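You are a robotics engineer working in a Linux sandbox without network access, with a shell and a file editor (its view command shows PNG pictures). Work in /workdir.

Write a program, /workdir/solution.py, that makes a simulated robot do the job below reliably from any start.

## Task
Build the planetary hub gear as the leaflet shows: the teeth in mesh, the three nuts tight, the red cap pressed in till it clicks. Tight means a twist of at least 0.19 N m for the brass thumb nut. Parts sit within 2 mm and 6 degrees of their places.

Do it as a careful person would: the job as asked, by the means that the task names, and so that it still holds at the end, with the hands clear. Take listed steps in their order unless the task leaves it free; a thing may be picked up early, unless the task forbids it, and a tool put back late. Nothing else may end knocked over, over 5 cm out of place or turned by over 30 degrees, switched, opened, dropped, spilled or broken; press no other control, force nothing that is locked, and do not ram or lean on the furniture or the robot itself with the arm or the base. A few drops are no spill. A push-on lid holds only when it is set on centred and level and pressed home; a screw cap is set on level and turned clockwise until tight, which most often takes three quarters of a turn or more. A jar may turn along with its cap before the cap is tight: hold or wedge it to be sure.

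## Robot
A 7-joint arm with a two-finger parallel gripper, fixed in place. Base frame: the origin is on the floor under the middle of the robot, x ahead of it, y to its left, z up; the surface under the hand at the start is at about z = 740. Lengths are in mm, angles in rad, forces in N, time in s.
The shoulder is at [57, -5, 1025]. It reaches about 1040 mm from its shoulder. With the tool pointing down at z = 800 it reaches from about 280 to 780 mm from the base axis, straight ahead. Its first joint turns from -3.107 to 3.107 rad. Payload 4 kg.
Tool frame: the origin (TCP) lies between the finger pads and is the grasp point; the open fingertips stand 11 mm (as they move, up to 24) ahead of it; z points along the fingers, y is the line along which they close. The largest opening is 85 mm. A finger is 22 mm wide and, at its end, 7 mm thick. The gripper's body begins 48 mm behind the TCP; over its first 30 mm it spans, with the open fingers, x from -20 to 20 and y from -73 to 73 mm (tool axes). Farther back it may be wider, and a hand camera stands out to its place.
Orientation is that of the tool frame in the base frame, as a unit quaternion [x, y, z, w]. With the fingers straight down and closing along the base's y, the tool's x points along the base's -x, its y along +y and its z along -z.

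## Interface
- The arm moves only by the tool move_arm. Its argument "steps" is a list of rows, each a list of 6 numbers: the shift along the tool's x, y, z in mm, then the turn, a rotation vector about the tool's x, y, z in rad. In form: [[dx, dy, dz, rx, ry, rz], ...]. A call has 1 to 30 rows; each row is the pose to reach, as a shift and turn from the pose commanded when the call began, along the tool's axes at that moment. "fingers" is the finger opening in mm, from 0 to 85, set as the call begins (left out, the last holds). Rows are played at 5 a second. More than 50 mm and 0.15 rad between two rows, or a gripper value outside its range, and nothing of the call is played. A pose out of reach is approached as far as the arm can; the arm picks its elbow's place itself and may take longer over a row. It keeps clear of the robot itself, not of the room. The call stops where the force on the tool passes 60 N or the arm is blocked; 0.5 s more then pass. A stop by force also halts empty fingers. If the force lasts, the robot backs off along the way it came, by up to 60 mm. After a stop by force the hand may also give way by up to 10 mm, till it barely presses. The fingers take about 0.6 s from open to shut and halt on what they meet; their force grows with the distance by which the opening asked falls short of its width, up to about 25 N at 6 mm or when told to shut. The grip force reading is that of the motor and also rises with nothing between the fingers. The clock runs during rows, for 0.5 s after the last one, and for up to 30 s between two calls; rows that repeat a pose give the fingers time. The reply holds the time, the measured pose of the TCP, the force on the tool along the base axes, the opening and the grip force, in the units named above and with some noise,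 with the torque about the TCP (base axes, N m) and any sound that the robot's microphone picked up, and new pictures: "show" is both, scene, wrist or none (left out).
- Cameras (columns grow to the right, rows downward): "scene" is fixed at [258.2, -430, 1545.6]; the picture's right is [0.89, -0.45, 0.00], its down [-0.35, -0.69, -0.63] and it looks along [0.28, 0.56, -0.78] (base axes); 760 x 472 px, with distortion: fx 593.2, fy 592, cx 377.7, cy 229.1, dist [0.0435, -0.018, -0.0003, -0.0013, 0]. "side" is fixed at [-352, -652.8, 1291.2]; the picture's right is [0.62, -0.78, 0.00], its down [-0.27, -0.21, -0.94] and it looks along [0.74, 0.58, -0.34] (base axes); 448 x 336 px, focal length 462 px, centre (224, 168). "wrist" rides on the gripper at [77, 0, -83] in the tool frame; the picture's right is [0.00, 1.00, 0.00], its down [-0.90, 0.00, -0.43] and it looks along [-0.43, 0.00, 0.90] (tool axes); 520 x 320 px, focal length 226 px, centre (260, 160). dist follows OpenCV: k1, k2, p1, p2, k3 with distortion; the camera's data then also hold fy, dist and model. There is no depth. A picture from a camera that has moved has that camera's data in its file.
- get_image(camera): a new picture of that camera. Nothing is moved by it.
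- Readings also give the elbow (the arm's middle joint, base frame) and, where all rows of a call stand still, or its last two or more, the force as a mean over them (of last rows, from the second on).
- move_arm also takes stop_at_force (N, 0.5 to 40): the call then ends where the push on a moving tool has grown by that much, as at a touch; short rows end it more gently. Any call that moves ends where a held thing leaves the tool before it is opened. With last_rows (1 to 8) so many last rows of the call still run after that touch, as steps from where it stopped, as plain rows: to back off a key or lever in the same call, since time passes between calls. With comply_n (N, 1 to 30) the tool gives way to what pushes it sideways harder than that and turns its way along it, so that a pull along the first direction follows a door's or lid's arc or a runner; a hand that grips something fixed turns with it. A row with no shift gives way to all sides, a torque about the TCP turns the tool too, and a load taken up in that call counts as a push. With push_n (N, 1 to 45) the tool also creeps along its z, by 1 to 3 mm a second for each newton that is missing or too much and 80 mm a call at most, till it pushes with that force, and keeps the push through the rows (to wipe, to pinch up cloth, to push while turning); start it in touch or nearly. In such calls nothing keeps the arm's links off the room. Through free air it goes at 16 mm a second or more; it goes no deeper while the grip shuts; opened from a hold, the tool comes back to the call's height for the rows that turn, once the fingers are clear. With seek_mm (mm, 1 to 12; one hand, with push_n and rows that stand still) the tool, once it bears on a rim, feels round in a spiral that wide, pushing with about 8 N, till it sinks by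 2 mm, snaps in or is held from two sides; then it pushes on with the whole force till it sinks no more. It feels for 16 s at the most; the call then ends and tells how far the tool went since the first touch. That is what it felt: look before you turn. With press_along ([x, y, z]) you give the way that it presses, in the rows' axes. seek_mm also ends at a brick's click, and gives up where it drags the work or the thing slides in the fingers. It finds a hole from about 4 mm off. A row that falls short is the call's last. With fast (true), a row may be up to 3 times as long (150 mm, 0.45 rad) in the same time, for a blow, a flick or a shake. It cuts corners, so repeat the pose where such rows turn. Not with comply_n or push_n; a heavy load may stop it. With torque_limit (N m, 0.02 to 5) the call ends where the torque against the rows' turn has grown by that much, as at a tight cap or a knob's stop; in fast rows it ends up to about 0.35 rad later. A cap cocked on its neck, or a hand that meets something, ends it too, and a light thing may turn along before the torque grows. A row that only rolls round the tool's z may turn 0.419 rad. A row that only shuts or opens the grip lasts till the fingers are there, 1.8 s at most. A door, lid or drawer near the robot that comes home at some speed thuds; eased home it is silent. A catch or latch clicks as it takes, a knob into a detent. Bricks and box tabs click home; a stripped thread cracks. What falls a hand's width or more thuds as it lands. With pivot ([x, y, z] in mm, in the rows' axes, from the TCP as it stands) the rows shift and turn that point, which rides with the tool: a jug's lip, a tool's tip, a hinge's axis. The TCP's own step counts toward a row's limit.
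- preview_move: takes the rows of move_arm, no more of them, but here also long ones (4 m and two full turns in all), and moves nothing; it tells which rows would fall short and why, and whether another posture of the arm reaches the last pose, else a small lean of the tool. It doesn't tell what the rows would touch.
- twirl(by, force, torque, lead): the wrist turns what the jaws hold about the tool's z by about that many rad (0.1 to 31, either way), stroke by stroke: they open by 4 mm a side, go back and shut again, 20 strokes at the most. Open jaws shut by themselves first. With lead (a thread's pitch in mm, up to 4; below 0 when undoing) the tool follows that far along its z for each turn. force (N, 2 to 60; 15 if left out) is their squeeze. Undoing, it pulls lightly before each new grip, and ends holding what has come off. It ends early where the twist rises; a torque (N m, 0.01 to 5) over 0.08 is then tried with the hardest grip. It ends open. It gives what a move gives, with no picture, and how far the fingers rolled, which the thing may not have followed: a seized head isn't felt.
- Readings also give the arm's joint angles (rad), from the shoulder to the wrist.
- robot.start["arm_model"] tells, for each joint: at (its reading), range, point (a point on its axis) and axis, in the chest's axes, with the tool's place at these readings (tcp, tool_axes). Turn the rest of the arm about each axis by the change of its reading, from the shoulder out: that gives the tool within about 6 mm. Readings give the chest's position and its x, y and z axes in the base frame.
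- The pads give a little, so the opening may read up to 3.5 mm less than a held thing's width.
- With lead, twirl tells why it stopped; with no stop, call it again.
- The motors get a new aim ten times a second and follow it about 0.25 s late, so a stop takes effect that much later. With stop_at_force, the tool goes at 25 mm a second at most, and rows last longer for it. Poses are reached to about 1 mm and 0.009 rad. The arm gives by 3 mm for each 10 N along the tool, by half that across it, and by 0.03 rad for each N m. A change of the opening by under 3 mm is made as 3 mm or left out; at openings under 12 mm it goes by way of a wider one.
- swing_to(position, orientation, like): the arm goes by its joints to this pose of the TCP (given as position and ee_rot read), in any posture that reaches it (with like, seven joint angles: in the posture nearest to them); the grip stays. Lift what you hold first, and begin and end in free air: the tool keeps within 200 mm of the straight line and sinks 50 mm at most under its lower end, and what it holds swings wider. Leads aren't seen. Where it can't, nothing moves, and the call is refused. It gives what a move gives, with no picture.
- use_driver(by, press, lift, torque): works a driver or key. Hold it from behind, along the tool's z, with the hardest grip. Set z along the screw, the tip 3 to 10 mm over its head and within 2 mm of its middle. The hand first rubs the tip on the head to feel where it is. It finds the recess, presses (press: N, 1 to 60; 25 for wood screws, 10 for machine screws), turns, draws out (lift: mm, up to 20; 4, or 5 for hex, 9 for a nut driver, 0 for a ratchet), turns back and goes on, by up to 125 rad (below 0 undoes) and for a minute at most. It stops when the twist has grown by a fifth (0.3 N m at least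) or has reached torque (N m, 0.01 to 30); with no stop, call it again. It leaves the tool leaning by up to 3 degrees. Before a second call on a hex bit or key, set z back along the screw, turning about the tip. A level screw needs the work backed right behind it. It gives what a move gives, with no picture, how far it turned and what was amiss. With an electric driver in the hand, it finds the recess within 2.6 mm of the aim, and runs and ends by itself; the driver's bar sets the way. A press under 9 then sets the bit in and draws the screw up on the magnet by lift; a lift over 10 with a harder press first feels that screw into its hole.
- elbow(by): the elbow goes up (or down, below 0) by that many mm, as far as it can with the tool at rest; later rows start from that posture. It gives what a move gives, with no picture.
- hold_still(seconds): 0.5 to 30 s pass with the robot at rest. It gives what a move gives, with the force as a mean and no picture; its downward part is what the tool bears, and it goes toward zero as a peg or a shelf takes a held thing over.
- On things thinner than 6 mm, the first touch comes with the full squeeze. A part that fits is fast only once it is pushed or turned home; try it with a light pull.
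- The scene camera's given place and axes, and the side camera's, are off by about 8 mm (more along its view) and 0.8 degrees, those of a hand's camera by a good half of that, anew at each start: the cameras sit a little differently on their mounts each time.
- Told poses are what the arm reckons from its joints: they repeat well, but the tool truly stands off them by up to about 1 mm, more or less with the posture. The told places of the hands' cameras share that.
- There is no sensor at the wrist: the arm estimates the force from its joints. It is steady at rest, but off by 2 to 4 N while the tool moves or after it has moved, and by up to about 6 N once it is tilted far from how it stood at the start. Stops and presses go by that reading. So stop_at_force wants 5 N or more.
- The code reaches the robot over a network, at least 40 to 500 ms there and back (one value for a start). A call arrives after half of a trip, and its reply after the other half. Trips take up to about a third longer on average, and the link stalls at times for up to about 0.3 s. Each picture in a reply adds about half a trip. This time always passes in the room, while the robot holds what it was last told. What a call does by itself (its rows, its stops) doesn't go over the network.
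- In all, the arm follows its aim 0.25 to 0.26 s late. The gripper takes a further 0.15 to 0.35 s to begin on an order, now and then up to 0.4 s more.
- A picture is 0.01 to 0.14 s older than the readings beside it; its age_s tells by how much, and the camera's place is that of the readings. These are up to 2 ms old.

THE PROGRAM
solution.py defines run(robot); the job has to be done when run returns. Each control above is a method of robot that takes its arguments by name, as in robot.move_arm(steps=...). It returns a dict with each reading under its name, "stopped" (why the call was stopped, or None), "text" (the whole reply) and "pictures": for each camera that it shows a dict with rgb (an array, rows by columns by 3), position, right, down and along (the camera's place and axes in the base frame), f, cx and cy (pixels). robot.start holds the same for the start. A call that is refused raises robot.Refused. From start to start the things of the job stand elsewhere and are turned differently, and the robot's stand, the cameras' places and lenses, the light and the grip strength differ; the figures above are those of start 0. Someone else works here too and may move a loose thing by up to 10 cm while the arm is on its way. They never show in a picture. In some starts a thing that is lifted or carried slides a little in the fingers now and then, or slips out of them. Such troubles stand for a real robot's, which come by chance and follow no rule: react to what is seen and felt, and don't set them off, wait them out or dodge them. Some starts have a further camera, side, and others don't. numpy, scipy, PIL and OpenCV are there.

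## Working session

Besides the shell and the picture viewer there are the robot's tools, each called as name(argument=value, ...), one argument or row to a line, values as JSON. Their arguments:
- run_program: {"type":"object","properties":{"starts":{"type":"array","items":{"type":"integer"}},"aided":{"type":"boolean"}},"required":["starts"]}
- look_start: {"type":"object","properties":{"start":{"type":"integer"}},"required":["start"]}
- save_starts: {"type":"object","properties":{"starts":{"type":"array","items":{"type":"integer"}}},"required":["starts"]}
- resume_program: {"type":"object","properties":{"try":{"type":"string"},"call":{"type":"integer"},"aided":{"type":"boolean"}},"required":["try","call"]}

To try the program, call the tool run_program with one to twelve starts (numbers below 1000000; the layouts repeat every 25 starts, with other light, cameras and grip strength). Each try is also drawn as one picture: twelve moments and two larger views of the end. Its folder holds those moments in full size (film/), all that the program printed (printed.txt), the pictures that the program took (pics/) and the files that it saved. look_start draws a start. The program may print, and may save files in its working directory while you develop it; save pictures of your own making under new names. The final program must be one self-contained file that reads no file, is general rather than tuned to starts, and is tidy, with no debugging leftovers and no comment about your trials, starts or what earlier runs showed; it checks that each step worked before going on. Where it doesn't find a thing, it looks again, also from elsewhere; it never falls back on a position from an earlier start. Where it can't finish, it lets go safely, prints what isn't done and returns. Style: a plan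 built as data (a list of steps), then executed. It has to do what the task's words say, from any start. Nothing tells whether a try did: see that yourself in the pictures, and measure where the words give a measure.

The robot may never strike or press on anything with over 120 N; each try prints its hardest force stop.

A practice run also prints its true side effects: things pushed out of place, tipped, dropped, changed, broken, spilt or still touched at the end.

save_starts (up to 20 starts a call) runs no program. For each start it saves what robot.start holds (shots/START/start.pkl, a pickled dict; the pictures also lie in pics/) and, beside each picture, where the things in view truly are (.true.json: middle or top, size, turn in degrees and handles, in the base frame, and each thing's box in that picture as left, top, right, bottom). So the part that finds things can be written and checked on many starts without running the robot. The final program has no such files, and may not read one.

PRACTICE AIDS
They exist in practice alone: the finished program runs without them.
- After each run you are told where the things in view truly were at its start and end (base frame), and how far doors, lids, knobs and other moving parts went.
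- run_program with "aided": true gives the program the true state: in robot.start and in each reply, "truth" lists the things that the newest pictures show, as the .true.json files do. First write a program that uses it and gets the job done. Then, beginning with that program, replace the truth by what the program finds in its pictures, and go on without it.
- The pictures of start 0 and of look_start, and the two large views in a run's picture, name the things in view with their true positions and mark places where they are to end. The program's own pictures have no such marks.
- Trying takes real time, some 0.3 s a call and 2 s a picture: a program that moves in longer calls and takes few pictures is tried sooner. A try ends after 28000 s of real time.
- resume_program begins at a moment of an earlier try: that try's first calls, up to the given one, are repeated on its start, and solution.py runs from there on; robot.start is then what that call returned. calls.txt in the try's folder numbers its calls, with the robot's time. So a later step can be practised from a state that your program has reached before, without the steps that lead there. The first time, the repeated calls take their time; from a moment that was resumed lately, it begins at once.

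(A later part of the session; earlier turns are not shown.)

```bash
cd /workdir && cat src/f_hand.py
```

```text
# ---------------------------------------------------------------- handling parts

# Survey views: heading from the shoulder, the camera's distance from it, and the tool's lean.
SURVEY = [(0.7, 420, 0.2), (-0.1, 420, 0.2), (-0.28, 560, 0.44), (0.28, 560, 0.44), (0.8, 560, 0.44),
          (0.7, 650, 0.73), (0.25, 650, 0.73), (-0.2, 650, 0.73)]
# The leans at which the hand works close to the bench; the first and the last are a right angle apart.
LEANS = np.r_[-0.52, -0.25, np.arange(8) * 0.15]


@dataclass
class Grip:
    pose: Pose
    width: float
    set_lean: float     # with which the part is put down or in


@dataclass
class Held:
    """A part in the fingers; `middle` and `axis` are in the tool's axes, and `turn` counts from its yaw."""
    thing: Thing
    grip: Grip
    middle: np.ndarray
    axis: np.ndarray
    turn: float


class Handler(Scene):
    """Finds loose parts, takes them, carries them and sets them upright."""

    def __init__(self, robot):
        super().__init__()
        self.arm, self.held = Arm(robot), None
        self.doubted, self.failed_grips = [], []

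    # ------------------------------------------------------------ getting about

    def held_place(self, pose):
        """Where the held part is with the tool at a pose: under its middle, and the height of its lowest point."""
        middle = pose.place + pose.axes() @ self.held.middle
        return middle[:2], middle[2] - self.floor - self.held.thing.kind.depth(pose.axes()[2] @ self.held.axis)

    def hold_pose(self, xy, base, yaw):
        """The tool's pose that puts the held part's middle over a point and its lowest point at a height."""
        pose = Pose(np.zeros(3), yaw, self.held.grip.set_lean)
        now_xy, now_base = self.held_place(pose)
        return pose.shifted(np.r_[xy - now_xy, base - now_base])

    def cruise_height(self):
        """The height of the tool at which the fingers and what they hold pass over everything."""
        top = max([STUD_Z] + [solid[3] for solid in self.build_solids()]) + 10
        return max(self.floor + top + 24, self.hold_pose(np.zeros(2), top, 0.0).place[2] if self.held else 0)

    def lifted(self, pose, solids):
        """The pose at the least height at which the hand and its part pass well over what is below."""
        kind, (xy, base) = self.held.thing.kind, self.held_place(pose)
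        bodies = np.vstack([pose.hand(self.arm.gap), (*xy, np.hypot(kind.radius, kind.height / 2), self.floor + base)])
        near = norm(bodies[:, None, :2] - solids[:, :2]) < bodies[:, 2:3] + solids[:, 2] + 28
        ground = np.where(near, solids[:, 3], self.floor + 22).max(1, initial=self.floor + 22)
        return pose.shifted(UP * (ground + 10 - bodies[:, 3]).max())

    def travel(self, end, **options):
        """Goes up, across and down, drawing back towards the robot where the leaflet is in the way.

        A part is carried over bare bench where that can be, and no higher than needed.
        """
        arm, kind = self.arm, self.held.thing.kind if self.held else None
        reach = kind.reach if kind else WRIST_REACH
        z = max(self.cruise_height(), min(arm.pose.place[2], end.place[2]))
        up, over = (p.at_height(max(z, p.place[2])).drawn_back(reach=reach) for p in (arm.pose, end))
        routes = [[up, over]] + [[up, up.drawn_back(r, reach), over.drawn_back(r, reach), over] for r in (620, 520)]
        step = 45.0 if not kind else 22.0 if kind.heavy else 32.0
        carried = kind and norm(up.place - over.place) > 100
        if carried:
            middle = up.way_to(over, 10.0)
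            middle = middle[len(middle) // 2]
            via = self.detour(self.held_place(up)[0], self.held_place(over)[0], kind.radius)
            routes.insert(0, [up, middle.shifted(np.r_[via - self.held_place(middle)[0], 0]), over])
            solids = self.solids()
            routes = [[self.lifted(p, solids).drawn_back(reach=reach) for p in [up, *way_along(route, 0.9 * step)]]
                      for route in routes]
        for route in routes:
            if clearance(way_along(route, 32.0), arm.gap, self.leaflet) >= 12:
                break
        else:
            route = max(routes, key=lambda r: round(clearance(way_along(r, 32.0), arm.gap, self.leaflet)))
        if carried:
            arm.go(*route, step=step, eased=False)
            route = []
        elif options.get("fingers", 99) < arm.gap - 3 and up.place[2] > arm.place[2] + 15:
            arm.go(route.pop(0))
        route = [arm.pose, *route, end]
        legs = [b for a, b in zip(route, route[1:]) if norm(a.place - b.place) + abs(a.yaw - b.yaw) + abs(a.lean - b.lean) > 0.01]
        arm.go(*legs or [end], step=step, **options)
        self.check_hold()

    def check_hold(self):
        if self.held and abs(self.arm.gap - self.held.grip.width) > 4.5:
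            raise Trouble(f"the {self.held.thing.name} slipped in the fingers")

    def eye_pose(self, xy, yaw, lean, tips, back=55.0):
        """A pose that has a point of the bench well in view, with the fingertips at least so high."""
        pose = Pose(np.r_[xy - polar(back * np.clip(1 - lean, 0.4, 1), yaw), self.floor + tips + 24], yaw, lean).drawn_back()
        obstacles = self.obstacles()
        for _ in range(8):
            if clearance([pose], self.arm.gap, obstacles) > 8:
                break
            pose = pose.shifted(8 * UP).drawn_back()
        return pose

    def touch(self, xy, yaw, height, gap=0.0, above=5.0):
        """Feels with the fingertips for a top near a height, and returns the height that they got to."""
        over = Pose(np.r_[xy, self.floor + height + tip_length(gap) + above], yaw)
        self.travel(over, fingers=gap)
        self.arm.feel(over.place[2] - above - 6, step=1.0)
        return self.arm.place[2] - tip_length(gap) - self.floor

    # ------------------------------------------------------------ finding parts

    def survey(self, twist=0.0):
        """Takes pictures of the whole bench."""
        arm, views = self.arm, []
        arm.go(arm.pose.at_height(max(arm.place[2], self.cruise_height())).drawn_back())
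        arm.go(arm.pose.drawn_back(520).at_height(max(arm.place[2], self.floor + 240)), fingers=20)
        for heading, radius, lean in SURVEY:
            yaw = heading + twist
            pose = Pose(np.r_[SHOULDER[:2] + polar(radius, yaw), self.floor + 330] - attitude(yaw, lean) @ CAMERA, yaw, lean)
            if not views:
                arm.unfold(pose)
            arm.go(pose)
            views.append(arm.look())
        self.map_bench(views)
        return views

    def wanted_names(self):
        return list({s.part: None for s in PLAN if s.part != "carrier" and (s.part, s.index) not in self.built})

    def measure(self, thing):
        """Brings the place and turn of a standing part up to date from close by; says whether it is there."""
        kind, base, grip = thing.kind, self.floor + thing.base, self.choose_grip(replace(thing, measured=True), thing).pose
        tips = thing.base + kind.height + (50 if kind.heavy else 20)
        for rise, back in ((0, 40 if kind.heavy else 55), (25, 25)):
            self.travel(self.eye_pose(thing.xy, grip.yaw, grip.lean, tips + rise, back), fingers=kind.width + 10)
            view = self.arm.look()
            (pose, share), clear = fit_rims(view, kind.rims, thing.xy, base, 12.0 if kind.heavy else 8.0), 1.0
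            if kind.teeth:
                pose[2], clear = kind.phase(view, pose, base)
            if kind is COVER:
                pose, share = fit_turned(view, kind.rims + COVER_HOLES, pose, base)
            trace("measure", thing.name, pose.round(2), (pose[:2] - thing.xy).round(1), round(share, 2), round(clear, 2))
            thing.measured = share >= 0.6 and clear >= 0.4
            if thing.measured:
                thing.xy, thing.turn = pose[:2], pose[2]
                break
        return thing.measured

    def locate(self, thing):
        """Finds how a part lies that is somewhere near its noted place; says whether it is there."""
        kind = thing.kind
        twins = [t.xy for t in self.things if t.name == thing.name and t is not thing and t.base == 0 and t.laid_out]
        twins += [self.seat(name, index) for name, index in self.built if name == thing.name]
        solids = np.vstack([self.solids(thing), *[(*xy, 0.7 * kind.radius + 3, np.inf) for xy in twins]])
        for _ in range(2):
            near, yaw, views = thing.xy, bearing(thing.xy), []
            lean = next((k for k in LEANS[2:] if Pose(np.r_[near, self.floor + 100], yaw, k).stretch() < 700), LEANS[-1])
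            for aside, back in ((80, 40), (0, -10), (-80, 40)):
                self.travel(self.eye_pose(near + polar(aside, yaw + np.pi / 2), yaw, lean, 48 + kind.radius, back), fingers=0)
                views.append(self.arm.look())
            colours = [colour_layers(view, self.hue)[kind.colour] for view in views]
            score, middle, axis = fit_outline(views, colours, kind, near, self.floor, solids)
            trace("LOCATE", thing.name, round(score, 2), near.round(), (middle - self.floor * UP).round(1), axis.round(2), _keep(self, thing, views, solids, middle))
            if score < 0.9:
                return False
            thing.settle(middle, axis, self.floor)
            if norm(thing.xy - near) < 25:
                break
        return True

    def inspect(self, thing):
        """Learns enough about a noted part to take it; says whether it is there."""
        if thing.stands() and self.measure(thing):
            return True
        if thing.laid_out or not self.locate(thing):
            return False
        if thing.stands() and (thing.base == 0 or thing.kind is WASHER):
            self.measure(thing)
        return True

    def doubts(self, thing):
        return sum(name == thing.name and norm(xy - thing.xy) < 15 for name, xy in self.doubted)

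    def find(self, name):
        """Goes to a loose part of that kind and looks at it. If it is not as noted, the bench is searched anew."""
        for twist in (None, 0.12, -0.12):
            if twist is not None:
                views = self.survey(twist)
                self.take_stock(views, self.wanted_names())
                self.things += self.strays(views, name)
            noted = sorted((t for t in self.things if t.name == name), key=lambda t: self.doubts(t) - t.score)
            for thing in noted[:1 if twist is None else 4]:
                if (twist is not None or self.doubts(thing) < 3) and self.inspect(thing):
                    self.things = [t for t in self.things if t.axis is not None or t.score > 1]
                    return thing
                self.doubted.append((name, thing.xy))
                self.things.remove(thing)
        raise Trouble(f"no {name} was found")

    # ------------------------------------------------------------ choosing a grip

    def usual_grips(self, thing, yaw, lean, set_lean):
        """Grips on a part that is more or less upright: by its hub, head or edge, or by the ring's wall."""
        kind, axes = thing.kind, attitude(yaw, lean)
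        point = thing.middle(self.floor) + (kind.grip_z - kind.height / 2) * thing.axis
        back = np.interp(lean, [0, 0.3 if kind is WASHER else 0.8], [FINGER_HALF_WIDTH, 1])
        place = point - np.r_[polar(back, yaw), 0] + axes @ [FINGER_HALF_WIDTH, 0, -tip_length(kind.width)]
        walls = [side * RING_WALL_R * axes[:, 1] for side in (1, -1)] if kind is RING else [np.zeros(3)]
        return [Grip(Pose(place + wall - (wall @ thing.axis) * UP, yaw, lean), kind.width, set_lean) for wall in walls]

    def fallen_grip(self, thing, yaw, lean, set_lean):
        """A grip across the widest place of a part, with the fingers off the ground now and when it is put down."""
        kind, axes, middle = thing.kind, attitude(yaw, lean), thing.middle(self.floor)
        radius, low, high = max(kind.profile)
        tips = middle + (low + high - kind.height) / 2 * thing.axis + 6 * axes[:, 2]
        for up in (UP, axes @ attitude(yaw, set_lean)[2]):
            lowest = up @ (tips - middle) - FINGER_HALF_WIDTH * abs(up @ axes[:, 0])
            tips = tips + up * max(0.0, 0.7 - kind.depth(up @ thing.axis) - lowest)
        return Grip(Pose(tips - tip_length(2 * radius) * axes[:, 2], yaw, lean), 2 * radius, set_lean)

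    def grips(self, thing):
        """Yields the grips for a part, each with a cost for the handling that it leaves to be done."""
        kind, heading = thing.kind, bearing(thing.xy)
        on_rack = kind is WASHER and thing.laid_out     # its ribs leave the edge free only along the rack
        along = self.rack_angle + np.pi / 2 if on_rack else np.arctan2(thing.axis[1], thing.axis[0])
        yaws = heading + wrap(along - heading, np.pi) + np.pi * np.arange(-1, 2)
        for yaw in yaws if on_rack else np.r_[yaws, heading + 0.26 * np.arange(-9, 10)]:
            askew = abs(thing.axis[:2] @ polar(1, yaw + np.pi / 2))
            tilt = np.arctan2(thing.axis[:2] @ polar(1, yaw), thing.axis[2])
            for lean in LEANS if askew < 0.3 else []:
                cost = abs(yaw - heading) + 5 * abs(lean) + 30 * askew
                if thing.axis[2] > 0.88 or kind.flat:
                    # A washer on a flat top is pinched best by the corners of leaning fingers.
                    if lean >= (0.25 if kind is WASHER and not on_rack else 0):
                        cost += 25 * (lean > 0 and thing.measured and kind is not WASHER)
                        set_lean = np.clip(lean + tilt, LEANS[0], LEANS[-1])
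                        yield from ((cost, grip) for grip in self.usual_grips(thing, yaw, lean, set_lean))
                    continue
                turns = [(0, tilt)] + [(15, wrap(tilt + side)) for side in (np.pi / 2, -np.pi / 2) if abs(tilt) > 2.2]
                more, turn = next(((more, turn) for more, turn in turns if LEANS[0] - 0.2 < lean + turn < LEANS[-1] + 0.2), (30, 0))
                yield cost + more, self.fallen_grip(thing, yaw, lean, np.clip(lean + turn, LEANS[0], LEANS[-1]))

    def choose_grip(self, thing, noted=None):
        """The grip that is easiest, keeps clear of other things and has not failed before."""
        obstacles, reach = self.obstacles(noted or thing, thing.base), thing.kind.reach

        def rating(option):
            cost, grip = option
            pose = grip.pose
            room = clearance([pose, pose.shifted(25 * UP)], grip.width + 10, obstacles)
            failed = sum(norm(p.place - pose.place) < 20 and abs(p.yaw - pose.yaw) + abs(p.lean - pose.lean) < 0.3
                         for p in self.failed_grips)
            return 3 * min(room, 3) + min(room, 12) - cost - 10 * failed

        options = [(cost, g) for cost, g in self.grips(thing) if g.pose.in_reach(reach) and g.pose.shifted(18 * UP).in_reach(reach)]
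        if not options:
            self.doubted.append((thing.name, thing.xy))
            raise Trouble(f"the {thing.name} is out of reach")
        return max(options, key=rating)[1]

    # ------------------------------------------------------------ taking and putting down

    def grasp(self, thing, grip):
        """Closes the fingers on a part and lifts it a little."""
        arm, kind, pose = self.arm, thing.kind, grip.pose
        top = thing.middle(self.floor)[2] + kind.depth(-thing.axis[2])
        above = pose.shifted(UP * (top - pose.tips(grip.width) + 5))
        if thing.measured and abs(pose.yaw - arm.pose.yaw) < 0.3:
            arm.go(above.at_height(max(arm.pose.place[2], above.place[2])).drawn_back(), above)
        else:
            self.travel(above, fingers=grip.width + 12)
        pinch = kind is WASHER and not thing.laid_out
        touched = arm.feel(pose.place[2] - 2 * pinch, 8.0, 1.0 if pinch else 3.0)
        if touched and arm.place[2] > pose.place[2] + (2.5 if thing.measured and not pinch else 6):
            raise Trouble(f"the fingers met something on the way to the {thing.name}")
        if touched and pinch:
            thing.base = arm.pose.tips(grip.width) - self.floor
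            arm.send([arm.pose.shifted(-12 * GIVE * UP)])
        arm.stay(fingers=0)
        middle, axis = arm.axes.T @ (thing.middle(self.floor) - arm.place), arm.axes.T @ thing.axis
        trace("grip", thing.name, middle.round(2), arm.gap, arm.reply["gripper_force"], arm.reply["contact_force"], round(pose.yaw - bearing(thing.xy), 2), round(pose.lean, 2), round(grip.set_lean, 2))
        if abs(arm.gap - grip.width) > 3.2:
            arm.stay(fingers=grip.width + 12)
            raise Trouble(f"the fingers missed the {thing.name}")
        middle[1], axis[1] = np.sign(middle[1]) * RING_WALL_R if kind is RING else 0, 0
        self.held = Held(thing, grip, middle, axis / norm(axis), thing.turn - pose.yaw)
        self.things.remove(thing)
        if thing.base == 0:
            self.mark(thing.xy, kind.radius + 15, True)
        if thing.laid_out:
            self.doubted += [(thing.name, thing.xy)] * 2
        arm.go(pose.shifted(18 * UP), step=5.0)
        self.check_hold()

    def pick(self, name):
        """Takes a part so that it can be put in. One that is far off or has fallen is first stood up near by."""
        for _ in range(5):
            thing = self.find(name)
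            grip = self.choose_grip(thing)
            try:
                self.grasp(thing, grip)
            except Trouble:
                if not self.held:
                    self.failed_grips.append(grip.pose)
                    self.doubted.append((name, thing.xy))
                    thing.unsettle()
                raise
            if thing.measured and (grip.pose.lean == 0 or name == "washer"):
                return
            self.put_down()
        raise Trouble(f"the {name} does not come to stand")

    def free_place(self):
        """A bare spot and a yaw for putting the held part down, with room for the hand to take it again."""
        held, obstacles = self.held, self.obstacles()
        kind, spots = held.thing.kind, self.easy_spots()
        ratings = np.minimum(self.room(spots) - kind.radius, 50) - 0.02 * norm(spots - self.arm.place[:2])
        fallen = held.thing.axis[2] < 0.88
        options = []
        for k in np.argsort(-ratings)[:12]:
            for yaw in bearing(spots[k]) + np.array([-1.2, 1.2] if fallen else [0, -0.8, 0.8]):
                poses = [self.hold_pose(spots[k], 0.0, yaw)]
                poses += [Pose(np.r_[spots[k], self.floor + 22], yaw, lean) for lean in LEANS[[0, -1]] if fallen]
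                rating = ratings[k] + 2 * min(clearance(poses, held.grip.width + 10, obstacles), 12) - abs(yaw - self.arm.pose.yaw)
                options.append((rating - 99 * sum(not pose.in_reach(kind.reach) for pose in poses), k, yaw))
        _, k, yaw = max(options)
        return spots[k], yaw

    def put_down(self):
        """Sets the held part on the bare bench."""
        spot, yaw = self.free_place()
        pose = self.hold_pose(spot, 0.0, yaw)
        upright = pose.axes()[2] @ self.held.axis > 0.95
        self.travel(pose.shifted(14 * UP))
        self.arm.feel(pose.place[2] - 6)
        self.check_hold()
        trace("put down", self.held.thing.name, spot, round(self.arm.place[2] - pose.place[2], 1), round(yaw - bearing(spot), 2), round(pose.lean, 2), upright)
        thing = self.let_go(0.0)
        self.mark(spot, thing.kind.radius + 5, False)
        if upright and abs(self.arm.pose.lean - pose.lean) < 0.1:
            thing.axis = UP
        return thing

    def let_go(self, base, margin=6.0):
        """Opens the fingers and lifts them. The part is noted as loose, lying in a way not yet known."""
        arm, held = self.arm, self.held
        thing = Thing(held.thing.name, self.held_place(arm.pose)[0], base, axis=None)
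        arm.stay(fingers=held.grip.width + margin)
        self.things.append(thing)
        self.held = None
        arm.go(arm.pose.shifted(24 * UP).drawn_back(), step=10.0)
        return thing

    def empty_hand(self):
        """Puts down what the fingers still hold, or notes where a part that slipped out may lie."""
        arm, held = self.arm, self.held
        if not held:
            return
        arm.stay(fingers=0)
        if arm.gap > 1.2:
            held.grip.width = arm.gap
            self.put_down().unsettle()
            return
        xy = self.held_place(arm.pose)[0]
        behind = held.thing.xy - xy
        self.things.append(Thing(held.thing.name, xy + behind * min(1.0, 20 / (norm(behind) + 1e-6)), 0.0, axis=None))
        self.held = None
```

```bash
cd /workdir && cat src/g_job.py src/z_dev.py
```

```text
# ---------------------------------------------------------------- the job

# Views of the carrier: turn from its heading, lean, height of the fingertips, and distance back from it.
CALIBRATION = [(0, 0, 66, 40), (0, 0.5, 66, 0), (1.6, 0, 66, 30), (1.6, 0, 140, 10), (-1.6, 0, 140, 10), (-1.6, 0, 66, 30)]
UPRIGHT_REACH = 703.0       # from the shoulder, for work on the build


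class Job(Handler):
    """The steps of the leaflet."""

    def __init__(self, robot):
        super().__init__(robot)
        self.carrier_lost = False

    # ------------------------------------------------------------ the carrier and the camera

    def hole_pattern(self, view, xy):
        """The bare carrier's pose from its three dark holes."""
        steps = np.arange(-18.0, 18.1, 1.0)
        tries = np.stack(np.meshgrid(xy[0] + steps, xy[1] + steps, np.arange(0, THIRD, 0.035)), -1).reshape(-1, 3)
        xs, ys = (c + np.arange(-70.0, 70.1) for c in xy)
        plan = view.from_above([view.layer("grey")], self.floor + FLOOR_Z, xs, ys)[0]
        dark = cv2.GaussianBlur(cv2.morphologyEx(plan, cv2.MORPH_BLACKHAT, np.ones((13, 13))), (0, 0), 2)
        depth = np.min([map_coordinates(dark, (tries[:, :2] - xy + 70).T + polar(HOLE_CIRCLE, tries[:, 2] + k * THIRD), order=1)
                        for k in range(3)], 0)
        if depth.max() < 25:
            raise Trouble("the carrier's holes do not show")
        return tries[depth.argmax()]

    def calibrate(self, xy):
        """Finds how the camera truly sits on the hand, and the bench's height, from views of the carrier."""
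        arm, heading, views, poses = self.arm, bearing(xy), [], []
        for turn, lean, tips, back in CALIBRATION:
            self.travel(self.eye_pose(xy, heading + turn, lean, tips, back))
            views.append(arm.look())
            guess = self.hole_pattern(views[-1], xy)
            guess[2] = guess[2] if not poses else poses[0][2] + wrap(guess[2] - poses[0][2], THIRD)
            poses.append(fit_rims(views[-1], HOLES + [DECK], guess, self.floor, 2.0, 0.1)[0])
            xy = poses[0][:2]
        edges = [[edge_pixels(v, rim, pose, self.floor, 5.0 if rim is DECK else 3.0)[0] for rim in HOLES + [DECK]]
                 for v, pose in zip(views, poses)]
        state = np.r_[arm.mount, poses[0], self.floor, 0, 0]

        def solve(floor, floor_doubt):
            """The unknowns are the mount, the carrier's pose, the floor, and how much holes and deck seem swollen."""
            def costs(x):
                out = [x[:3] * 0.05, x[3:6] * 60, [(x[9] - floor) / floor_doubt]]
                for view, found in zip(views, edges):
                    view.remount(x)
                    out += [(rim_misses(view, rim, pixels, x[6:9], x[9]) - x[10 + (rim is DECK)]) * (0.5 if rim is DECK else 1)
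                            for rim, pixels in zip(HOLES + [DECK], found)]
                return np.concatenate(out)
            fit = least_squares(costs, state, loss="soft_l1", f_scale=0.15, x_scale=[1, 1, 1, .01, .01, .01, 1, 1, .02, 1, 1, 1])
            costs(fit.x)
            return fit.x, np.median(abs(fit.fun))

        state, _ = solve(self.floor, 3.0)
        edges = [[edge_pixels(v, rim, state[6:9], state[9])[0] for rim in HOLES + [DECK]] for v in views]
        state, misfit = solve(self.floor, 3.0)
        if misfit > 0.25:
            raise Trouble("the views of the carrier do not agree")
        felt_floor = self.floor + self.touch(state[6:8], heading, state[9] - self.floor + POST_Z) - POST_Z
        if abs(felt_floor - state[9]) > 4:
            raise Trouble("the carrier's post was not felt")
        state, misfit = solve(felt_floor, 0.002)
        trace("calib", state.round(3), round(misfit, 3))
        arm.mount, self.carrier, self.floor = state[:6], state[6:9], state[9]

    def carrier_rims(self, built):
        """The edges that show the carrier's pose with some parts on it."""
        pins = thrice(raised(PIN.rims[0], PIN.seat), HOLE_CIRCLE, 0.0)
        nuts = thrice(raised(NUT.rims[1], NUT.seat), STUD_CIRCLE, THIRD / 2)
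        rims = [pins[k] if ("pin", k) in built else HOLES[k] for k in range(3)]
        rims += [nuts[k] if ("nut", k) in built else STUDS[k] for k in range(3)]
        return rims + [POST] * (("cap", 0) not in built) + [DECK] * (("ring", 0) not in built)

    def look_at_build(self, xy, yaw, back=55.0, just_placed=()):
        """Takes a picture of the build and brings the carrier's pose up to date."""
        arm, lean = self.arm, self.held.grip.set_lean if self.held else 0.0
        pose = Pose(np.r_[xy - polar(back * max(0.4, 1 - lean), yaw), self.cruise_height()], yaw, lean)
        self.travel(pose.drawn_back(reach=self.held.thing.kind.reach if self.held else WRIST_REACH))
        view = arm.look()
        if self.held:
            self.check_hold()
            kind, (middle, base) = self.held.thing.kind, self.held_place(arm.pose)
            view.hide(np.vstack([circle(middle, kind.radius + 3, self.floor + base + z) for z in (0, kind.height)]))
        for reach in (3.0, 9.0):
            pose, share = fit_rims(view, self.carrier_rims([*self.built, *just_placed]), self.carrier, self.floor, reach, 0.01)
            trace("carrier", (pose - self.carrier).round(3), round(share, 2))
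            if share > 0.38:
                self.carrier = pose
                return view
        self.carrier_lost = True
        raise Trouble("the carrier is not where it was")

    def find_carrier_again(self):
        """Looks for the build within a hand's width of where it was."""
        rims = [DECK] if ("ring", 0) not in self.built else [raised(rim, RING.seat) for rim in RING.rims]
        pose, yaw = self.carrier, bearing(self.carrier)
        for tips, back, reach in ((190, -10, 110.0), (110, 30, 16.0)):
            self.travel(self.eye_pose(pose[:2], yaw, 0.2 * (tips > 150), tips, back), fingers=0)
            view = self.arm.look()
            pose = fit_rims(view, rims, coarse_fit(view, rims, pose, self.floor, reach), self.floor, 8.0)[0]
        pose, share = fit_turned(view, self.carrier_rims(self.built), pose, self.floor)
        trace("refound", pose.round(2), round(share, 2))
        if share < 0.4:
            raise Trouble("the carrier was not found again")
        self.move_carrier(pose)
        self.carrier_lost = False
        self.draw_carrier_in()

    def move_carrier(self, pose):
        self.mark(self.carrier[:2], CARRIER.radius + 10, True)
        self.mark(pose[:2], CARRIER.radius + 5, False)
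        self.carrier = pose

    def draw_carrier_in(self):
        """Slides the carrier by its post a little towards the robot if the hand cannot stand upright over all of it."""
        arm, xy = self.arm, self.carrier[:2]
        excess = max(norm(stud.centre(self.carrier) - SHOULDER[:2]) for stud in STUDS) - UPRIGHT_REACH
        if excess <= 2 or ("planet", 0) in self.built:
            return
        length, others = min(excess + 3, 45), np.vstack([self.leaflet, self.solids()[len(self.build_solids()):]])
        shifts = [-polar(min(length / np.cos(turn), 47), bearing(xy) + turn) for turn in (0, 0.3, -0.3, 0.6, -0.6)]
        shift = max(shifts, key=lambda s: (norm(others[:, :2] - xy - s) - others[:, 2] - CARRIER.radius).min(initial=15))
        yaw = self.work_yaw(xy, CARRIER.grip_z, 20, np.arctan2(shift[1], shift[0]) + np.pi / 2, np.pi)
        grip = Pose(np.r_[xy, self.floor + CARRIER.grip_z + tip_length(CARRIER.width)], yaw)
        self.travel(grip.shifted(25 * UP).drawn_back(), fingers=20)
        arm.go(grip.shifted(20 * UP))
        arm.feel(grip.place[2], 8.0, 4.0)
        arm.stay(fingers=0)
        arm.send(arm.pose.way_to(grip.shifted(np.r_[shift, 0]), 2.0))
        trace("dragged", shift.round(1), (arm.place - grip.place).round(1), arm.reply["contact_force"], arm.gap)
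        self.move_carrier(np.r_[arm.place[:2], self.carrier[2]])
        arm.stay(fingers=22)
        self.travel(self.eye_pose(self.carrier[:2], bearing(xy), 0, 66, 40))
        view, rims = arm.look(), self.carrier_rims(self.built)
        self.carrier = fit_turned(view, rims, fit_rims(view, rims[6:], self.carrier, self.floor, 4.0)[0], self.floor)[0]
        trace("carrier at", self.carrier.round(2))

    # ------------------------------------------------------------ putting in

    def work_yaw(self, xy, height, gap=0.0, angle=0.0, period=0.2):
        """Of the yaws `angle` plus periods, the one that gives the hand room and reach and is nearest to straight out.

        `height` is that of the held part or, with an empty hand, that of the fingertips.
        """
        heading, obstacles = bearing(xy), self.obstacles(over=height)
        reach = self.held.thing.kind.reach if self.held else WRIST_REACH
        gap += self.held.grip.width if self.held else 0

        def rating(yaw):
            pose = self.hold_pose(xy, height, yaw) if self.held else Pose(np.r_[xy, self.floor + height + tip_length(gap)], yaw)
            room = clearance([pose, pose.shifted(40 * UP)], gap, obstacles)
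            return min(room, 6) + 2 * min(room, 1.5) - abs(yaw - heading) - 99 * (not pose.in_reach(reach))

        turns = wrap(angle - heading, period) + period * np.arange(-12, 13)
        return max(heading + turns[abs(turns) < 2.5], key=rating)

    def lower_in(self, xy, yaw, enter, seat, slack=1.5):
        """Takes the held part from above the height `enter`, where it meets the build, down to `seat`."""
        arm, kind = self.arm, self.held.thing.kind
        above = self.hold_pose(xy, enter + 3, yaw)
        self.travel(above)
        for attempt in range(5):
            arm.feel(above.place[2] - (enter + 3) + seat - 1.5, 7.0)
            self.check_hold()
            height = self.held_place(arm.pose.at_height(arm.place[2]))[1]
            trace("lowered", self.held.thing.name, round(height - seat, 2), (arm.place - above.place)[:2].round(2), arm.reply["contact_force"])
            if height < seat + slack:
                return
            if attempt == 4:
                break
            if kind in (PLANET, SUN) and height < enter - 6 and attempt > 0:
                arm.roll(np.pi / kind.teeth * attempt * (-1) ** attempt, step=0.03, push_n=5)
                arm.ease_off(5)
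            else:
                arm.seek(10, 2.5 + attempt)
        raise Trouble(f"the {self.held.thing.name} does not go home")

    def confirm(self, thing, index):
        """Looks whether a part that was let go sits in its place, and then counts it as built."""
        kind, yaw = thing.kind, self.arm.pose.yaw
        for back in (25, 55, 0):
            view = self.look_at_build(self.seat(thing.name, index), yaw, back, [(thing.name, index)])
            seat = self.seat(thing.name, index)
            pose, share = fit_rims(view, kind.rims, seat, self.floor + kind.seat, 3.0)
            trace("seat", thing.name, index, (pose[:2] - seat).round(2), round(share, 2))
            if share > 0.4 and norm(pose[:2] - seat) < 2.0:
                self.count_as_built(thing, index)
                return
        raise Trouble(f"the {thing.name} is not seen in its place")

    def count_as_built(self, thing, index):
        self.things.remove(thing)
        self.built.append((thing.name, index))

    # ------------------------------------------------------------ the steps

    def place_carrier(self, _):
        self.carrier, self.things, self.stands = None, [], []
        views = self.survey()
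        self.take_stock(views, ["carrier"])
        if not self.things:
            raise Trouble("the carrier was not found")
        xy = max(self.things, key=lambda t: t.score).xy
        self.things = []
        self.calibrate(xy)
        for view in views:
            view.remount(self.arm.mount)
        self.map_bench(views)
        self.take_stock(views, self.wanted_names())
        self.draw_carrier_in()

    def fit_ring(self, _):
        self.pick("ring")
        yaw = self.work_yaw(self.seat("ring"), RING.seat, 6)
        self.look_at_build(self.seat("ring"), yaw, 75)
        self.lower_in(self.seat("ring"), yaw, FLOOR_Z + 4, RING.seat, 2.2)      # the inner finger lands on the carrier first
        ring, top = self.let_go(RING.seat), RING.seat + RING.height
        for k in range(3):
            xy = self.carrier[:2] + polar(57, bearing(self.carrier) + np.pi + k * THIRD)
            height = self.touch(xy, self.work_yaw(xy, top), top, above=6)
            trace("ringtop", round(height, 2))
            if abs(height - top) > 1.0:
                raise Trouble("the ring does not lie flat on the carrier")
        self.confirm(ring, 0)

    def fit_pin(self, index):
        self.pick("pin")
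        yaw = self.work_yaw(self.seat("pin", index), PIN.seat, 6)
        self.look_at_build(self.seat("pin", index), yaw)
        self.lower_in(self.seat("pin", index), yaw, FLOOR_Z, PIN.seat, 3.0)
        self.confirm(self.let_go(PIN.seat), index)

    def fit_washer(self, index):
        enter = PIN.seat + PIN.height if index < 3 else POST_Z
        self.pick("washer")
        yaw = self.work_yaw(self.seat("washer", index), enter - 10, 4)
        self.look_at_build(self.seat("washer", index), yaw)
        self.lower_in(self.seat("washer", index), yaw, enter + 1, enter - 10, 3.0)
        self.confirm(self.let_go(WASHER.seat, 4), index)

    def fit_planet(self, index):
        self.pick("planet")
        yaw = self.work_yaw(self.seat("planet", index), PLANET.seat, 6)
        view = self.look_at_build(self.seat("planet", index), yaw, 45)
        out, (phase, clear) = self.carrier[2] + index * THIRD, RING.phase(view, self.carrier, self.floor + RING.seat)
        tooth = out + (wrap(phase - out, 2 * np.pi / RING.teeth) * RING.teeth + np.pi) / PLANET.teeth
        trace("ringphase", np.degrees(phase).round(2), round(clear, 2))
        yaw += wrap(tooth - self.held.turn - yaw, 2 * np.pi / PLANET.teeth)
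        self.lower_in(self.seat("planet", index), yaw, PIN.seat + PIN.height + 1, PLANET.seat)
        self.confirm(self.let_go(PLANET.seat), index)

    def sun_tooth(self, view):
        """The angle at which a tooth of the sun meshes with the planets, and how far each of them wants it from there."""
        teeth, weights = [], []
        for k in range(3):
            out, (phase, clear) = self.carrier[2] + k * THIRD, PLANET.phase(view, self.seat("planet", k), self.floor + PLANET.seat)
            teeth.append(out + (np.pi - wrap(phase - out - np.pi, 2 * np.pi / PLANET.teeth) * PLANET.teeth) / SUN.teeth)
            weights.append(clear ** 2)
        tooth = np.angle(np.dot(weights, np.exp(1j * SUN.teeth * np.array(teeth)))) / SUN.teeth
        trace("sunphase", np.degrees(tooth).round(1), np.degrees(wrap(np.array(teeth) - tooth, np.pi / 6)).round(1), np.sqrt(weights).round(2))
        return tooth, wrap(np.array(teeth) - tooth, 2 * np.pi / SUN.teeth)

    def line_up_planets(self):
        """Turns planets within their play until all three leave the same gaps for the sun."""
        arm = self.arm
        for _ in range(3):
            _, offsets = self.sun_tooth(self.look_at_build(self.seat("sun"), self.work_yaw(self.seat("sun"), STUD_Z), 30))
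            if np.ptp(offsets) < 0.075:
                return
            offsets -= np.median(offsets)
            index = int(abs(offsets).argmax())
            xy, tips = self.seat("planet", index), PLANET.seat + PLANET.grip_z + 1
            grip = Pose(np.r_[xy, self.floor + tips + tip_length(PLANET.width)], self.work_yaw(xy, tips, PLANET.width + 7))
            self.travel(grip.shifted(16 * UP), fingers=PLANET.width + 7)
            arm.feel(grip.place[2], 8.0, 3.0)
            arm.stay(fingers=PLANET.width - 3)
            arm.roll(offsets[index] * SUN.teeth / PLANET.teeth, step=0.03)
            arm.stay(fingers=PLANET.width + 7)

    def fit_sun(self, _):
        if not any(t.name == "sun" and t.base > 0 for t in self.things):
            self.line_up_planets()
        self.pick("sun")
        yaw = self.work_yaw(self.seat("sun"), SUN.seat, 4)
        tooth, _ = self.sun_tooth(self.look_at_build(self.seat("sun"), yaw, 45))
        yaw = self.work_yaw(self.seat("sun"), SUN.seat, 4, tooth - self.held.turn, 2 * np.pi / SUN.teeth)
        self.lower_in(self.seat("sun"), yaw, POST_Z + 3, SUN.seat)
        self.confirm(self.let_go(SUN.seat, 4), 0)

    def fit_cover(self, _):
        self.pick("cover")
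        yaw = self.work_yaw(self.seat("cover"), STUD_Z, 6, self.carrier[2] - self.held.turn, THIRD)
        self.look_at_build(self.seat("cover"), yaw, 85)
        yaw += wrap(self.carrier[2] - self.held.turn - yaw, THIRD)
        self.lower_in(self.seat("cover"), yaw, STUD_Z, COVER.seat, 2.0)
        self.confirm(self.let_go(COVER.seat), 0)

    def stroke_range(self, xy):
        """The lowest and highest yaw between which the hand can roll over a stud."""
        runs = [[]]
        for yaw in bearing(xy) + np.linspace(-2.7, 2.7, 28):
            if clearance([Pose(np.r_[xy, self.floor + NUT_TIPS + 24], yaw)], 32, self.leaflet) > 0:
                runs[-1].append(yaw)
            else:
                runs.append([])
        widest = max(runs, key=len)
        if len(widest) < 5:
            raise Trouble("there is no room to turn the nut")
        return widest[0], widest[-1]

    def start_nut(self, index):
        """Sets a nut on its stud and turns it until a light pull no longer lifts it."""
        arm = self.arm
        self.pick("nut")
        low, high = self.stroke_range(self.seat("nut", index))
        yaw = np.clip(bearing(self.seat("nut", index)), min(low + 2.5, high), high)
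        self.look_at_build(self.seat("nut", index), yaw)
        self.lower_in(self.seat("nut", index), yaw, STUD_Z, STUD_Z - 2.5, 1.7)
        for _ in range(3):
            arm.send([arm.pose.shifted(-1.3 * UP)])
            arm.roll(low - arm.pose.yaw)
            resting = arm.place[2]
            caught = arm.feel(resting + 5, 6.0, 1.0)
            trace("pull", caught, round(arm.place[2] - resting, 2), arm.reply["contact_force"])
            self.check_hold()
            if caught:
                self.count_as_built(self.let_go(STUD_Z - 2, 7), index)
                return
            arm.roll(high - low)
            arm.feel(resting - 4, 6.0, 1.0)
        raise Trouble("the nut does not take on its thread")

    def nut_slack(self, index):
        """How far a nut stands above the height at which it bears on the cover."""
        xy, top = self.seat("nut", index), NUT.seat + NUT.height
        slack = self.touch(xy, self.work_yaw(xy, top, 8), top, 8, 10) - top
        trace("nutslack", round(slack, 2))
        if slack < -2:
            raise Trouble("the nut is not on its stud")
        return slack

    def turn_nut(self, index, angle, opening, step):
        """Turns the fingers clockwise on a nut, stroke by stroke, by an angle or until it twice holds against them."""
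        arm, xy, wide = self.arm, self.seat("nut", index), NUT.width + 7
        low, high = self.stroke_range(xy)
        first = np.clip(bearing(xy) + angle / 2, min(low + angle, high), high)
        self.travel(Pose(np.r_[xy, self.floor + NUT_TIPS + tip_length(NUT.width) + 16], first), fingers=wide)
        if arm.feel(arm.pose.place[2] - 16, 9.0, 4.0) and arm.pose.tips(wide) > self.floor + NUT_TIPS + 3:
            raise Trouble("the fingers do not get round the nut")
        stops = 0
        while angle > 0.2 and stops < 2:
            stopped = arm.roll(-min(angle, first - low), step, 3, fingers=opening, torque_limit=NUT_TWIST)
            trace("stroke", stopped, round(first - arm.pose.yaw, 2), arm.gap, arm.reply["gripper_force"], arm.reply["ft_torque"][2], arm.reply["contact_force"])
            angle, stops = angle - max(first - arm.pose.yaw, 0.1), (stops + 1) * stopped
            arm.roll(first - arm.pose.yaw if angle > 0.2 and stops < 2 else 0.0, wait=3, fingers=wide)

    def tighten_nut(self, index):
        """Runs a nut down by more turns than it needs, and ends with a slow stroke in the hardest grip."""
        self.look_at_build(self.seat("nut", index), self.work_yaw(self.seat("nut", index), NUT_TIPS), 25)
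        self.turn_nut(index, 2 * np.pi * self.nut_slack(index) / NUT_LEAD + 4, NUT.width - 3.5, 0.41)
        self.turn_nut(index, 1.2, 0.0, 0.045)
        if self.nut_slack(index) > 1.0:
            raise Trouble("the nut does not come down on the cover")

    def fit_cap(self, _):
        arm, top = self.arm, CAP.seat + CAP.height
        self.pick("cap")
        yaw = self.work_yaw(self.seat("cap"), CAP.seat, 3.5)
        self.look_at_build(self.seat("cap"), yaw)
        arm.sounds = []
        self.lower_in(self.seat("cap"), yaw, 62, CAP.seat, 3.0)
        cap = self.let_go(CAP.seat, 3.5)
        before = self.touch(self.seat("cap"), yaw, top, above=6)
        trace("captop", round(before, 2), arm.sounds)
        for force in (16, 28, 40):
            arm.feel(self.floor + top + tip_length(0) - 5 - GIVE * force, force, 1.0)
            trace("press", force, round(arm.place[2] - self.floor - 24.1, 2), arm.sounds)
            if any("snap" in sound or "click" in sound for sound in arm.sounds):
                self.confirm(cap, 0)
                return
        raise Trouble("the cap does not click home")

    # ------------------------------------------------------------ before and after

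    def recover(self):
        """Gets back to a state from which a step can begin."""
        self.empty_hand()
        if self.carrier_lost:
            self.find_carrier_again()

    def withdraw(self):
        """Lets go of everything and takes the hand clear."""
        arm = self.arm
        for _ in range(3):
            try:
                self.empty_hand()
                arm.stay(fingers=max(arm.gap, 20))
                arm.go(arm.pose.at_height(max(arm.place[2], self.cruise_height() + 20)).drawn_back())
                arm.go(arm.pose.shifted(60 * UP).drawn_back(480))
                return
            except (Trouble, arm.robot.Refused) as trouble:
                print(f"Withdrawing: {trouble}")


@dataclass
class Step:
    text: str
    part: str
    index: int
    action: Callable


PLAN = [
    Step("find the carrier", "carrier", 0, Job.place_carrier),
    Step("lay the ring gear on the carrier", "ring", 0, Job.fit_ring),
    *[Step(f"stand pin {k + 1} in its hole", "pin", k, Job.fit_pin) for k in range(3)],
    *[Step(f"slip washer {k + 1} on", "washer", k, Job.fit_washer) for k in range(4)],
    *[Step(f"mesh planet {k + 1} with the ring", "planet", k, Job.fit_planet) for k in range(3)],
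    Step("mesh the sun with the planets", "sun", 0, Job.fit_sun),
    Step("put the cover on", "cover", 0, Job.fit_cover),
    *[step for k in range(3) for step in (Step(f"start nut {k + 1} on its stud", "nut", k, Job.start_nut),
                                          Step(f"tighten nut {k + 1}", "nut", k, Job.tighten_nut))],
    Step("press the cap in", "cap", 0, Job.fit_cap),
]
ATTEMPTS = 8


def perform(job, step):
    """Tries a step until its checks pass; says whether they did."""
    for _ in range(ATTEMPTS):
        try:
            job.recover()
            trace("STEP", step.text)
            step.action(job, step.index)
            return True
        except (Trouble, job.arm.robot.Refused) as trouble:
            trace("TROUBLE", trouble)
            print(f"While trying to {step.text}: {trouble}")
    return False


def run(robot):
    job, steps_left = Job(robot), list(PLAN)
    trace("JOB", job, steps_left)
    try:
        while steps_left and perform(job, steps_left[0]):
            steps_left.pop(0)
    finally:
        job.withdraw()
        print("Not done: " + "; ".join(step.text for step in steps_left) if steps_left else "The hub gear is built.")


# ---- development harness
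import pickle as _pk, traceback as _tb, copy as _cp, time as _tm
_LOG, _LINES, _run, _N, _JOB, _STATES, _RESUME, _T = [], [], run, [0], [], {}, [], [0.0]
np.set_printoptions(suppress=True, linewidth=200)
def trace(*a):
    if a[0] == "JOB":
        _JOB.append(a[1])
        if _RESUME:
            st = _pk.loads(_RESUME[0]); a[1].arm.mount = st.pop("mount")
            st["things"] = [Thing(**t) for t in st["things"]]; a[1].__dict__.update(st)
        return
    if a[0] == "STEP" and _JOB:
        st = {k: v for k, v in _JOB[0].__dict__.items() if k not in ("robot", "arm", "held", "things")}
        st["things"] = [dict(t.__dict__) for t in _JOB[0].things]; st["mount"] = _JOB[0].arm.mount
        _STATES[_N[0]] = _pk.dumps(st)
        a = a + ("t", _T[0], "cpu", round(_tm.process_time(), 1))
    line = f"[{_N[0]}] " + " ".join(str(x) for x in a).replace("\n", " | ")
    _LINES.append(line); _LOG.append(("trace", line, None))
class _Spy:
    def __init__(s, r): s._r = r
    def __getattr__(s, k):
        v = getattr(s._r, k)
        if k in ("start", "Refused") or not callable(v): return v
        def f(**kw):
            rep = v(**kw); _N[0] += 1; _T[0] = rep.get("t", _T[0])
            _LOG.append((k, {a: (b if a != "steps" else (len(b), b[-1])) for a, b in kw.items()}, rep))
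            if rep.get("heard"): trace("SOUND", rep["heard"])
            if rep.get("stopped") and not ({"stop_at_force", "torque_limit"} & set(kw)): trace("STOPPED", rep["stopped"][:150])
            return rep
        return f
def run(robot):
    try:
        _run(_Spy(robot))
    except Exception:
        trace("CRASH", _tb.format_exc()[-700:])
    finally:
        _pk.dump(_LOG, open("log.pkl", "wb")); _pk.dump(_STATES, open("states.pkl", "wb")); open("trace.txt", "w").write("\n".join(_LINES) + "\n")
        print([l for l in _LINES if "STEP" in l][-1:], *[l[:110] for l in _LINES if "TROUBLE" in l or "CRASH" in l][-3:], sep="\n")
```

```bash
cd /workdir && cat tmp/mock.py tmp/t_out.py tmp/L.py tmp/a2.py tmp/mkfall.py; ls runs
```

```text
import sys,os,pickle,json,glob,numpy as np
sys.path.insert(0,'/workdir'); sys.path.insert(0,'/workdir/tmp'); os.makedirs('/tmp/mock',exist_ok=True); os.chdir('/tmp/mock')
import solution as S
from scipy.spatial.transform import Rotation as R
class Mock:
    class Refused(Exception): pass
    def __init__(s,st):
        s.start=pickle.load(open(f'/workdir/shots/{st}/start.pkl','rb'))
        s.p=np.array(s.start['position'],float); s.r=R.from_quat(s.start['ee_rot']); s.gap=85; s.t=0; s.q7=0; s.width=0; s.strokes=0; s.maxs=0
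    def rep(s,stopped=None,**k):
        return dict(position=s.p.tolist(),ee_rot=s.r.as_quat().tolist(),finger_gap=s.gap,stopped=stopped,t=round(s.t,1),text='',contact_force=[0,0,0],ft_torque=[0,0,0],gripper_force=0,pictures=s.start['pictures'],**{'joint angles':[0]*6+[s.q7]},**k)
    def swing_to(s,position,orientation,like):
        s.p=np.array(position); s.r=R.from_quat(orientation); s.q7=like[6]; s.t+=6; return s.rep()
    def move_arm(s,steps,fingers=None,**kw):
        assert 1<=len(steps)<=30,len(steps)
        p0,r0=s.p.copy(),s.r
        for row in steps:
            p=p0+r0.apply(row[:3]); r=r0*R.from_rotvec(row[3:]); d=(s.r.inv()*r).as_rotvec()
            pure=np.linalg.norm(p-s.p)<1e-9 and np.linalg.norm(d[:2])<1e-9
            assert np.linalg.norm(p-s.p)<=50 and np.linalg.norm(d)<=(0.419 if pure else 0.15),(row,d)
            s.q7-=d[2]*0.7; s.p,s.r=p,r; s.t+=0.2
            s.maxs=max(s.maxs,np.linalg.norm(p-310*r.as_matrix()[:,2]-S.SHOULDER))
        s.t+=0.7
        if fingers is not None:
            assert 0<=fingers<=85; s.gap=max(fingers,s.width); s.t+=0.4
        st=None
        if 'stop_at_force' in kw and s.p[2]>p0[2]: st='pull'
        if 'torque_limit' in kw:
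            s.strokes+=1
            if s.strokes%9>=6 or s.strokes%9==0: st='torque'
        return s.rep(st)
NAMES={'black ring gear':'ring','planet gear':'planet','sun gear':'sun','blue carrier cover':'cover','brass thumb nut':'nut','planet pin':'pin','bronze thrust washer':'washer','planet carrier':'carrier'}
def go(st):
    T={}
    for f in glob.glob(f'/workdir/shots/{st}/pics/*.true.json'):
        d=json.load(open(f))
        for t in (d if isinstance(d,list) else d['things']):
            if t['name'] in NAMES: T[(NAMES[t['name']],tuple(t['centre'][:2]))]=t
    items=list(T)+[('nut',(420.,-300.)),('cap',(470.,-330.))]
    for k,n in (('nut',3),('planet',3),('pin',3),('washer',4),('cover',1),('ring',1),('sun',1)):
        for j in range(n-sum(i[0]==k for i in items)): items.append((k,(400.+60*j,-400.-len(items))))
    m=Mock(st)
    S.spot_parts=lambda v,h,f,kinds:[(2.0,k,np.array(xy)) for k,xy in items if k in kinds]
    S.fit_rims=lambda v,rims,pose,*a,**k:(np.r_[pose,0.0][:3].copy(),1.0)
    S.tooth_phase=lambda *a:(0.1,1.0)
    S.Job.hole_pattern=lambda s,v,xy:np.r_[xy,0.3]
    def cal(s,xy):
        for turn,lean,tips,back in S.CALIBRATION: s.travel(s.eye_pose(xy,S.bearing(xy)+turn,lean,tips,back)); s.arm.look()
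        s.touch(xy,S.bearing(xy),779,0); s.carrier=np.r_[xy,0.3]
    S.Job.calibrate=cal
    def mb(s,views):
        xs,ys=np.arange(150.0,1100,20),np.arange(-450.0,900,20); cells=np.stack(np.meshgrid(xs,ys,indexing='ij'),-1)
        x0=max(810,[i for i in items if i[0]=='carrier'][0][1][0]+95)
        lf=(cells[...,0]>=x0)&(cells[...,0]<x0+140)&(abs(cells[...,1]-120)<210)
        s.fixed=np.c_[cells[lf],np.full(lf.sum(),15.),740+np.minimum(3*(cells[lf][:,0]-x0+20),300)]; s.bare,s.not_bare=cells[~lf],cells[lf]
    S.Job.map_bench=mb
    if not hasattr(S,'_pick0'): S._pick0=S.Job.pick
    def pick(s,name): m.width=S.KINDS[name].width; S._pick0(s,name)
    S.Job.pick=pick
    S._LINES.clear(); S._JOB.clear(); S._N[0]=0
    S._pk=type('x',(),dict(dump=lambda *a:None,dumps=lambda *a:b''))
    S.run(m); print(st,'t',round(m.t),'calls',S._N[0],'max stretch',round(m.maxs))
    for l in S._LINES:
        if 'CRASH' in l or 'dragged' in l or (V and V in l): print(l)
V=os.environ.get('V')
for st in sys.argv[1:]: go(int(st))
from L import *
import time
from scipy.linalg import null_space
exec(open('/workdir/src/a_head.py').read()+open('/workdir/src/b_see.py').read()+open('/workdir/src/b_outline.py').read())
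@dataclass
class K:
    radius: float; height: float; profile: list; bore: float; colour: str; least_upright: float=-1
    def depth(s, axis): return max(r*np.hypot(*axis[:2]) - (z-s.height/2)*axis[2] for r,*zs in s.profile for z in zs)
KS={'pin':K(5,44,[(5,0,44)],0,'steel',-.01),'washer':K(13,2,[(13,0,2)],5.6,'yellow',-.01),'planet':K(21,24,[(19.5,0,14),(10,14,24)],5.3,'steel'),
 'sun':K(17,24,[(15.7,0,14),(9.3,14,24)],5.3,'yellow'),'nut':K(12.5,22,[(7,0,12),(12.3,12,22)],0,'yellow'),'cap':K(15,18,[(10.5,0,6),(15,6,14.5),(12.5,14.5,18)],0,'red')}
data=pickle.load(open('fall.pkl','rb'))
n=0
for d in data:
    if len(d['views'])<4: continue
    n+=1
    if d['kind'] in('washer','pin') and n%3: continue
    views=[View(r['pictures']['wrist'],d['mount']) for r in d['views'][1:]]
    kind=KS[d['kind']]; c=np.array(d['truth'][0])
    for v in views: v.open[205:,190:330]=0
    cols=[colour_layers(v,d['hue'])[kind.colour] for v in views]
    t=time.time()
    s,m,a=fit_outline(views,cols,kind,c[:2]+[25,-20],d['floor'],np.zeros((0,4)))
    other=[k for k in KS if k!=d['kind'] and KS[k].colour==kind.colour]
    o=[(k,round(fit_outline(views,cols,KS[k],c[:2]+[25,-20],d['floor'],np.zeros((0,4)))[0],2)) for k in other] if n%2 else ''
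    print(d['run'],d['kind'],round(s,2),(m-c).round(1),'tilt',round(np.degrees(np.arccos(a[2]))),d['truth'][1],'head',round(np.degrees(np.arctan2(a[1],a[0]))),d['truth'][2],o,round(time.time()-t,1))
import pickle, numpy as np, cv2, sys
sys.path.insert(0,'/workdir')
np.set_printoptions(suppress=True, linewidth=200, precision=3)
def calls(run):
    L=pickle.load(open(f'/workdir/runs/{run}/log.pkl','rb'))
    return [None]+[e for e in L if e[0]!='trace']   # 1-based
def pic(C,n):
    for k in range(n,0,-1):
        p=C[k][2].get('pictures') or {}
        if 'wrist' in p: return p['wrist']
def grid(ims,n,file,scale=1):
    ims=[cv2.resize(np.uint8(np.clip(i,0,255)),None,fx=scale,fy=scale,interpolation=cv2.INTER_CUBIC) for i in ims]
    h=max(i.shape[0] for i in ims); w=max(i.shape[1] for i in ims)
    ims=[cv2.copyMakeBorder(i,0,h-i.shape[0],0,w-i.shape[1],cv2.BORDER_CONSTANT) for i in ims]
    while len(ims)%n: ims.append(np.zeros_like(ims[0]))
    cv2.imwrite(file,np.vstack([np.hstack(ims[i:i+n]) for i in range(0,len(ims),n)])[...,::-1])
from L import *
import sys
def show(run,a,b,name):
    C=calls(run)
    for k in range(a,min(b+1,len(C))):
        r=C[k][2]
        t=[x for x in r.get('truth',[]) if name in x.get('name','')]
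        kw={a:b for a,b in C[k][1].items() if a!='steps'}
        print('  ',k,C[k][0][:5],C[k][1].get('steps',[0])[0],kw,r['t'],r['position'],r['finger_gap'],r['gripper_force'],r['contact_force'],[([int(v) for v in x['centre']],x.get('tilt')) for x in t], (r['stopped'] or '')[:40], r.get('heard') or '')
if __name__=='__main__': show(sys.argv[1],int(sys.argv[2]),int(sys.argv[3]),sys.argv[4])
from L import *
import glob,re,os,pickle
src=open('/workdir/src/a_head.py').read()+open('/workdir/src/b_see.py').read()
exec(src)
data=[]
for f in sorted(glob.glob('/workdir/runs/012_*/trace.txt')):
    run=f.split('/')[-2]; C=calls(run)
    st=pickle.loads(list(pickle.load(open(f'/workdir/runs/{run}/states.pkl','rb')).values())[-1]) if 0 else None
    S=pickle.load(open(f'/workdir/runs/{run}/states.pkl','rb')); st=pickle.loads(S[sorted(S)[1]])
    cur=None
    for l in open(f):
        m=re.match(r'\[(\d+)\] DROP (\w+) (\d+) (\d+) \[(.*?)\] (.*)',l)
        if m:
            cur=dict(run=run,kind=m[2],truth=eval(m[6]),spot=np.array(m[5].split(),float),views=[C[int(m[1])][2]],mount=st['mount'],floor=st['floor'],hue=st['hue']); data.append(cur)
        m=re.match(r'\[(\d+)\] VIEW',l)
        if m: cur['views'].append(C[int(m[1])][2])
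pickle.dump(data,open('fall.pkl','wb'))
ims=[]
for d in data:
    if d['kind'] in('nut','sun') and len(d['views'])>1 or d['kind']=='pin' and len(ims)%7==0 and len(d['views'])>1:
        for r in d['views'][1:]:
            v=View(r['pictures']['wrist'],d['mount']); u=v.project(np.array(d['truth'][0])).astype(int)
            ims.append(cv2.getRectSubPix(v.rgb,(90,90),(float(u[0]),float(u[1]))))
        print(d['run'],d['kind'],d['truth'])
grid(ims[:36],9,'g.png',2)
002_start0
003_start0
004_start0
004_start1
004_start13
004_start18
004_start3
004_start7
005_start0
005_start16
005_start9
006_start0
006_start16
006_start9
007_start0
008_start0
009_start0
010_start1
010_start10
010_start13
010_start16
010_start18
010_start2
010_start3
010_start4
010_start5
010_start6
010_start7
010_start8
011_start1
011_start13
011_start3
011_start6
012_start0
012_start11
012_start12
012_start14
012_start15
012_start2
012_start5
012_start9
013_start0
014_start2
```

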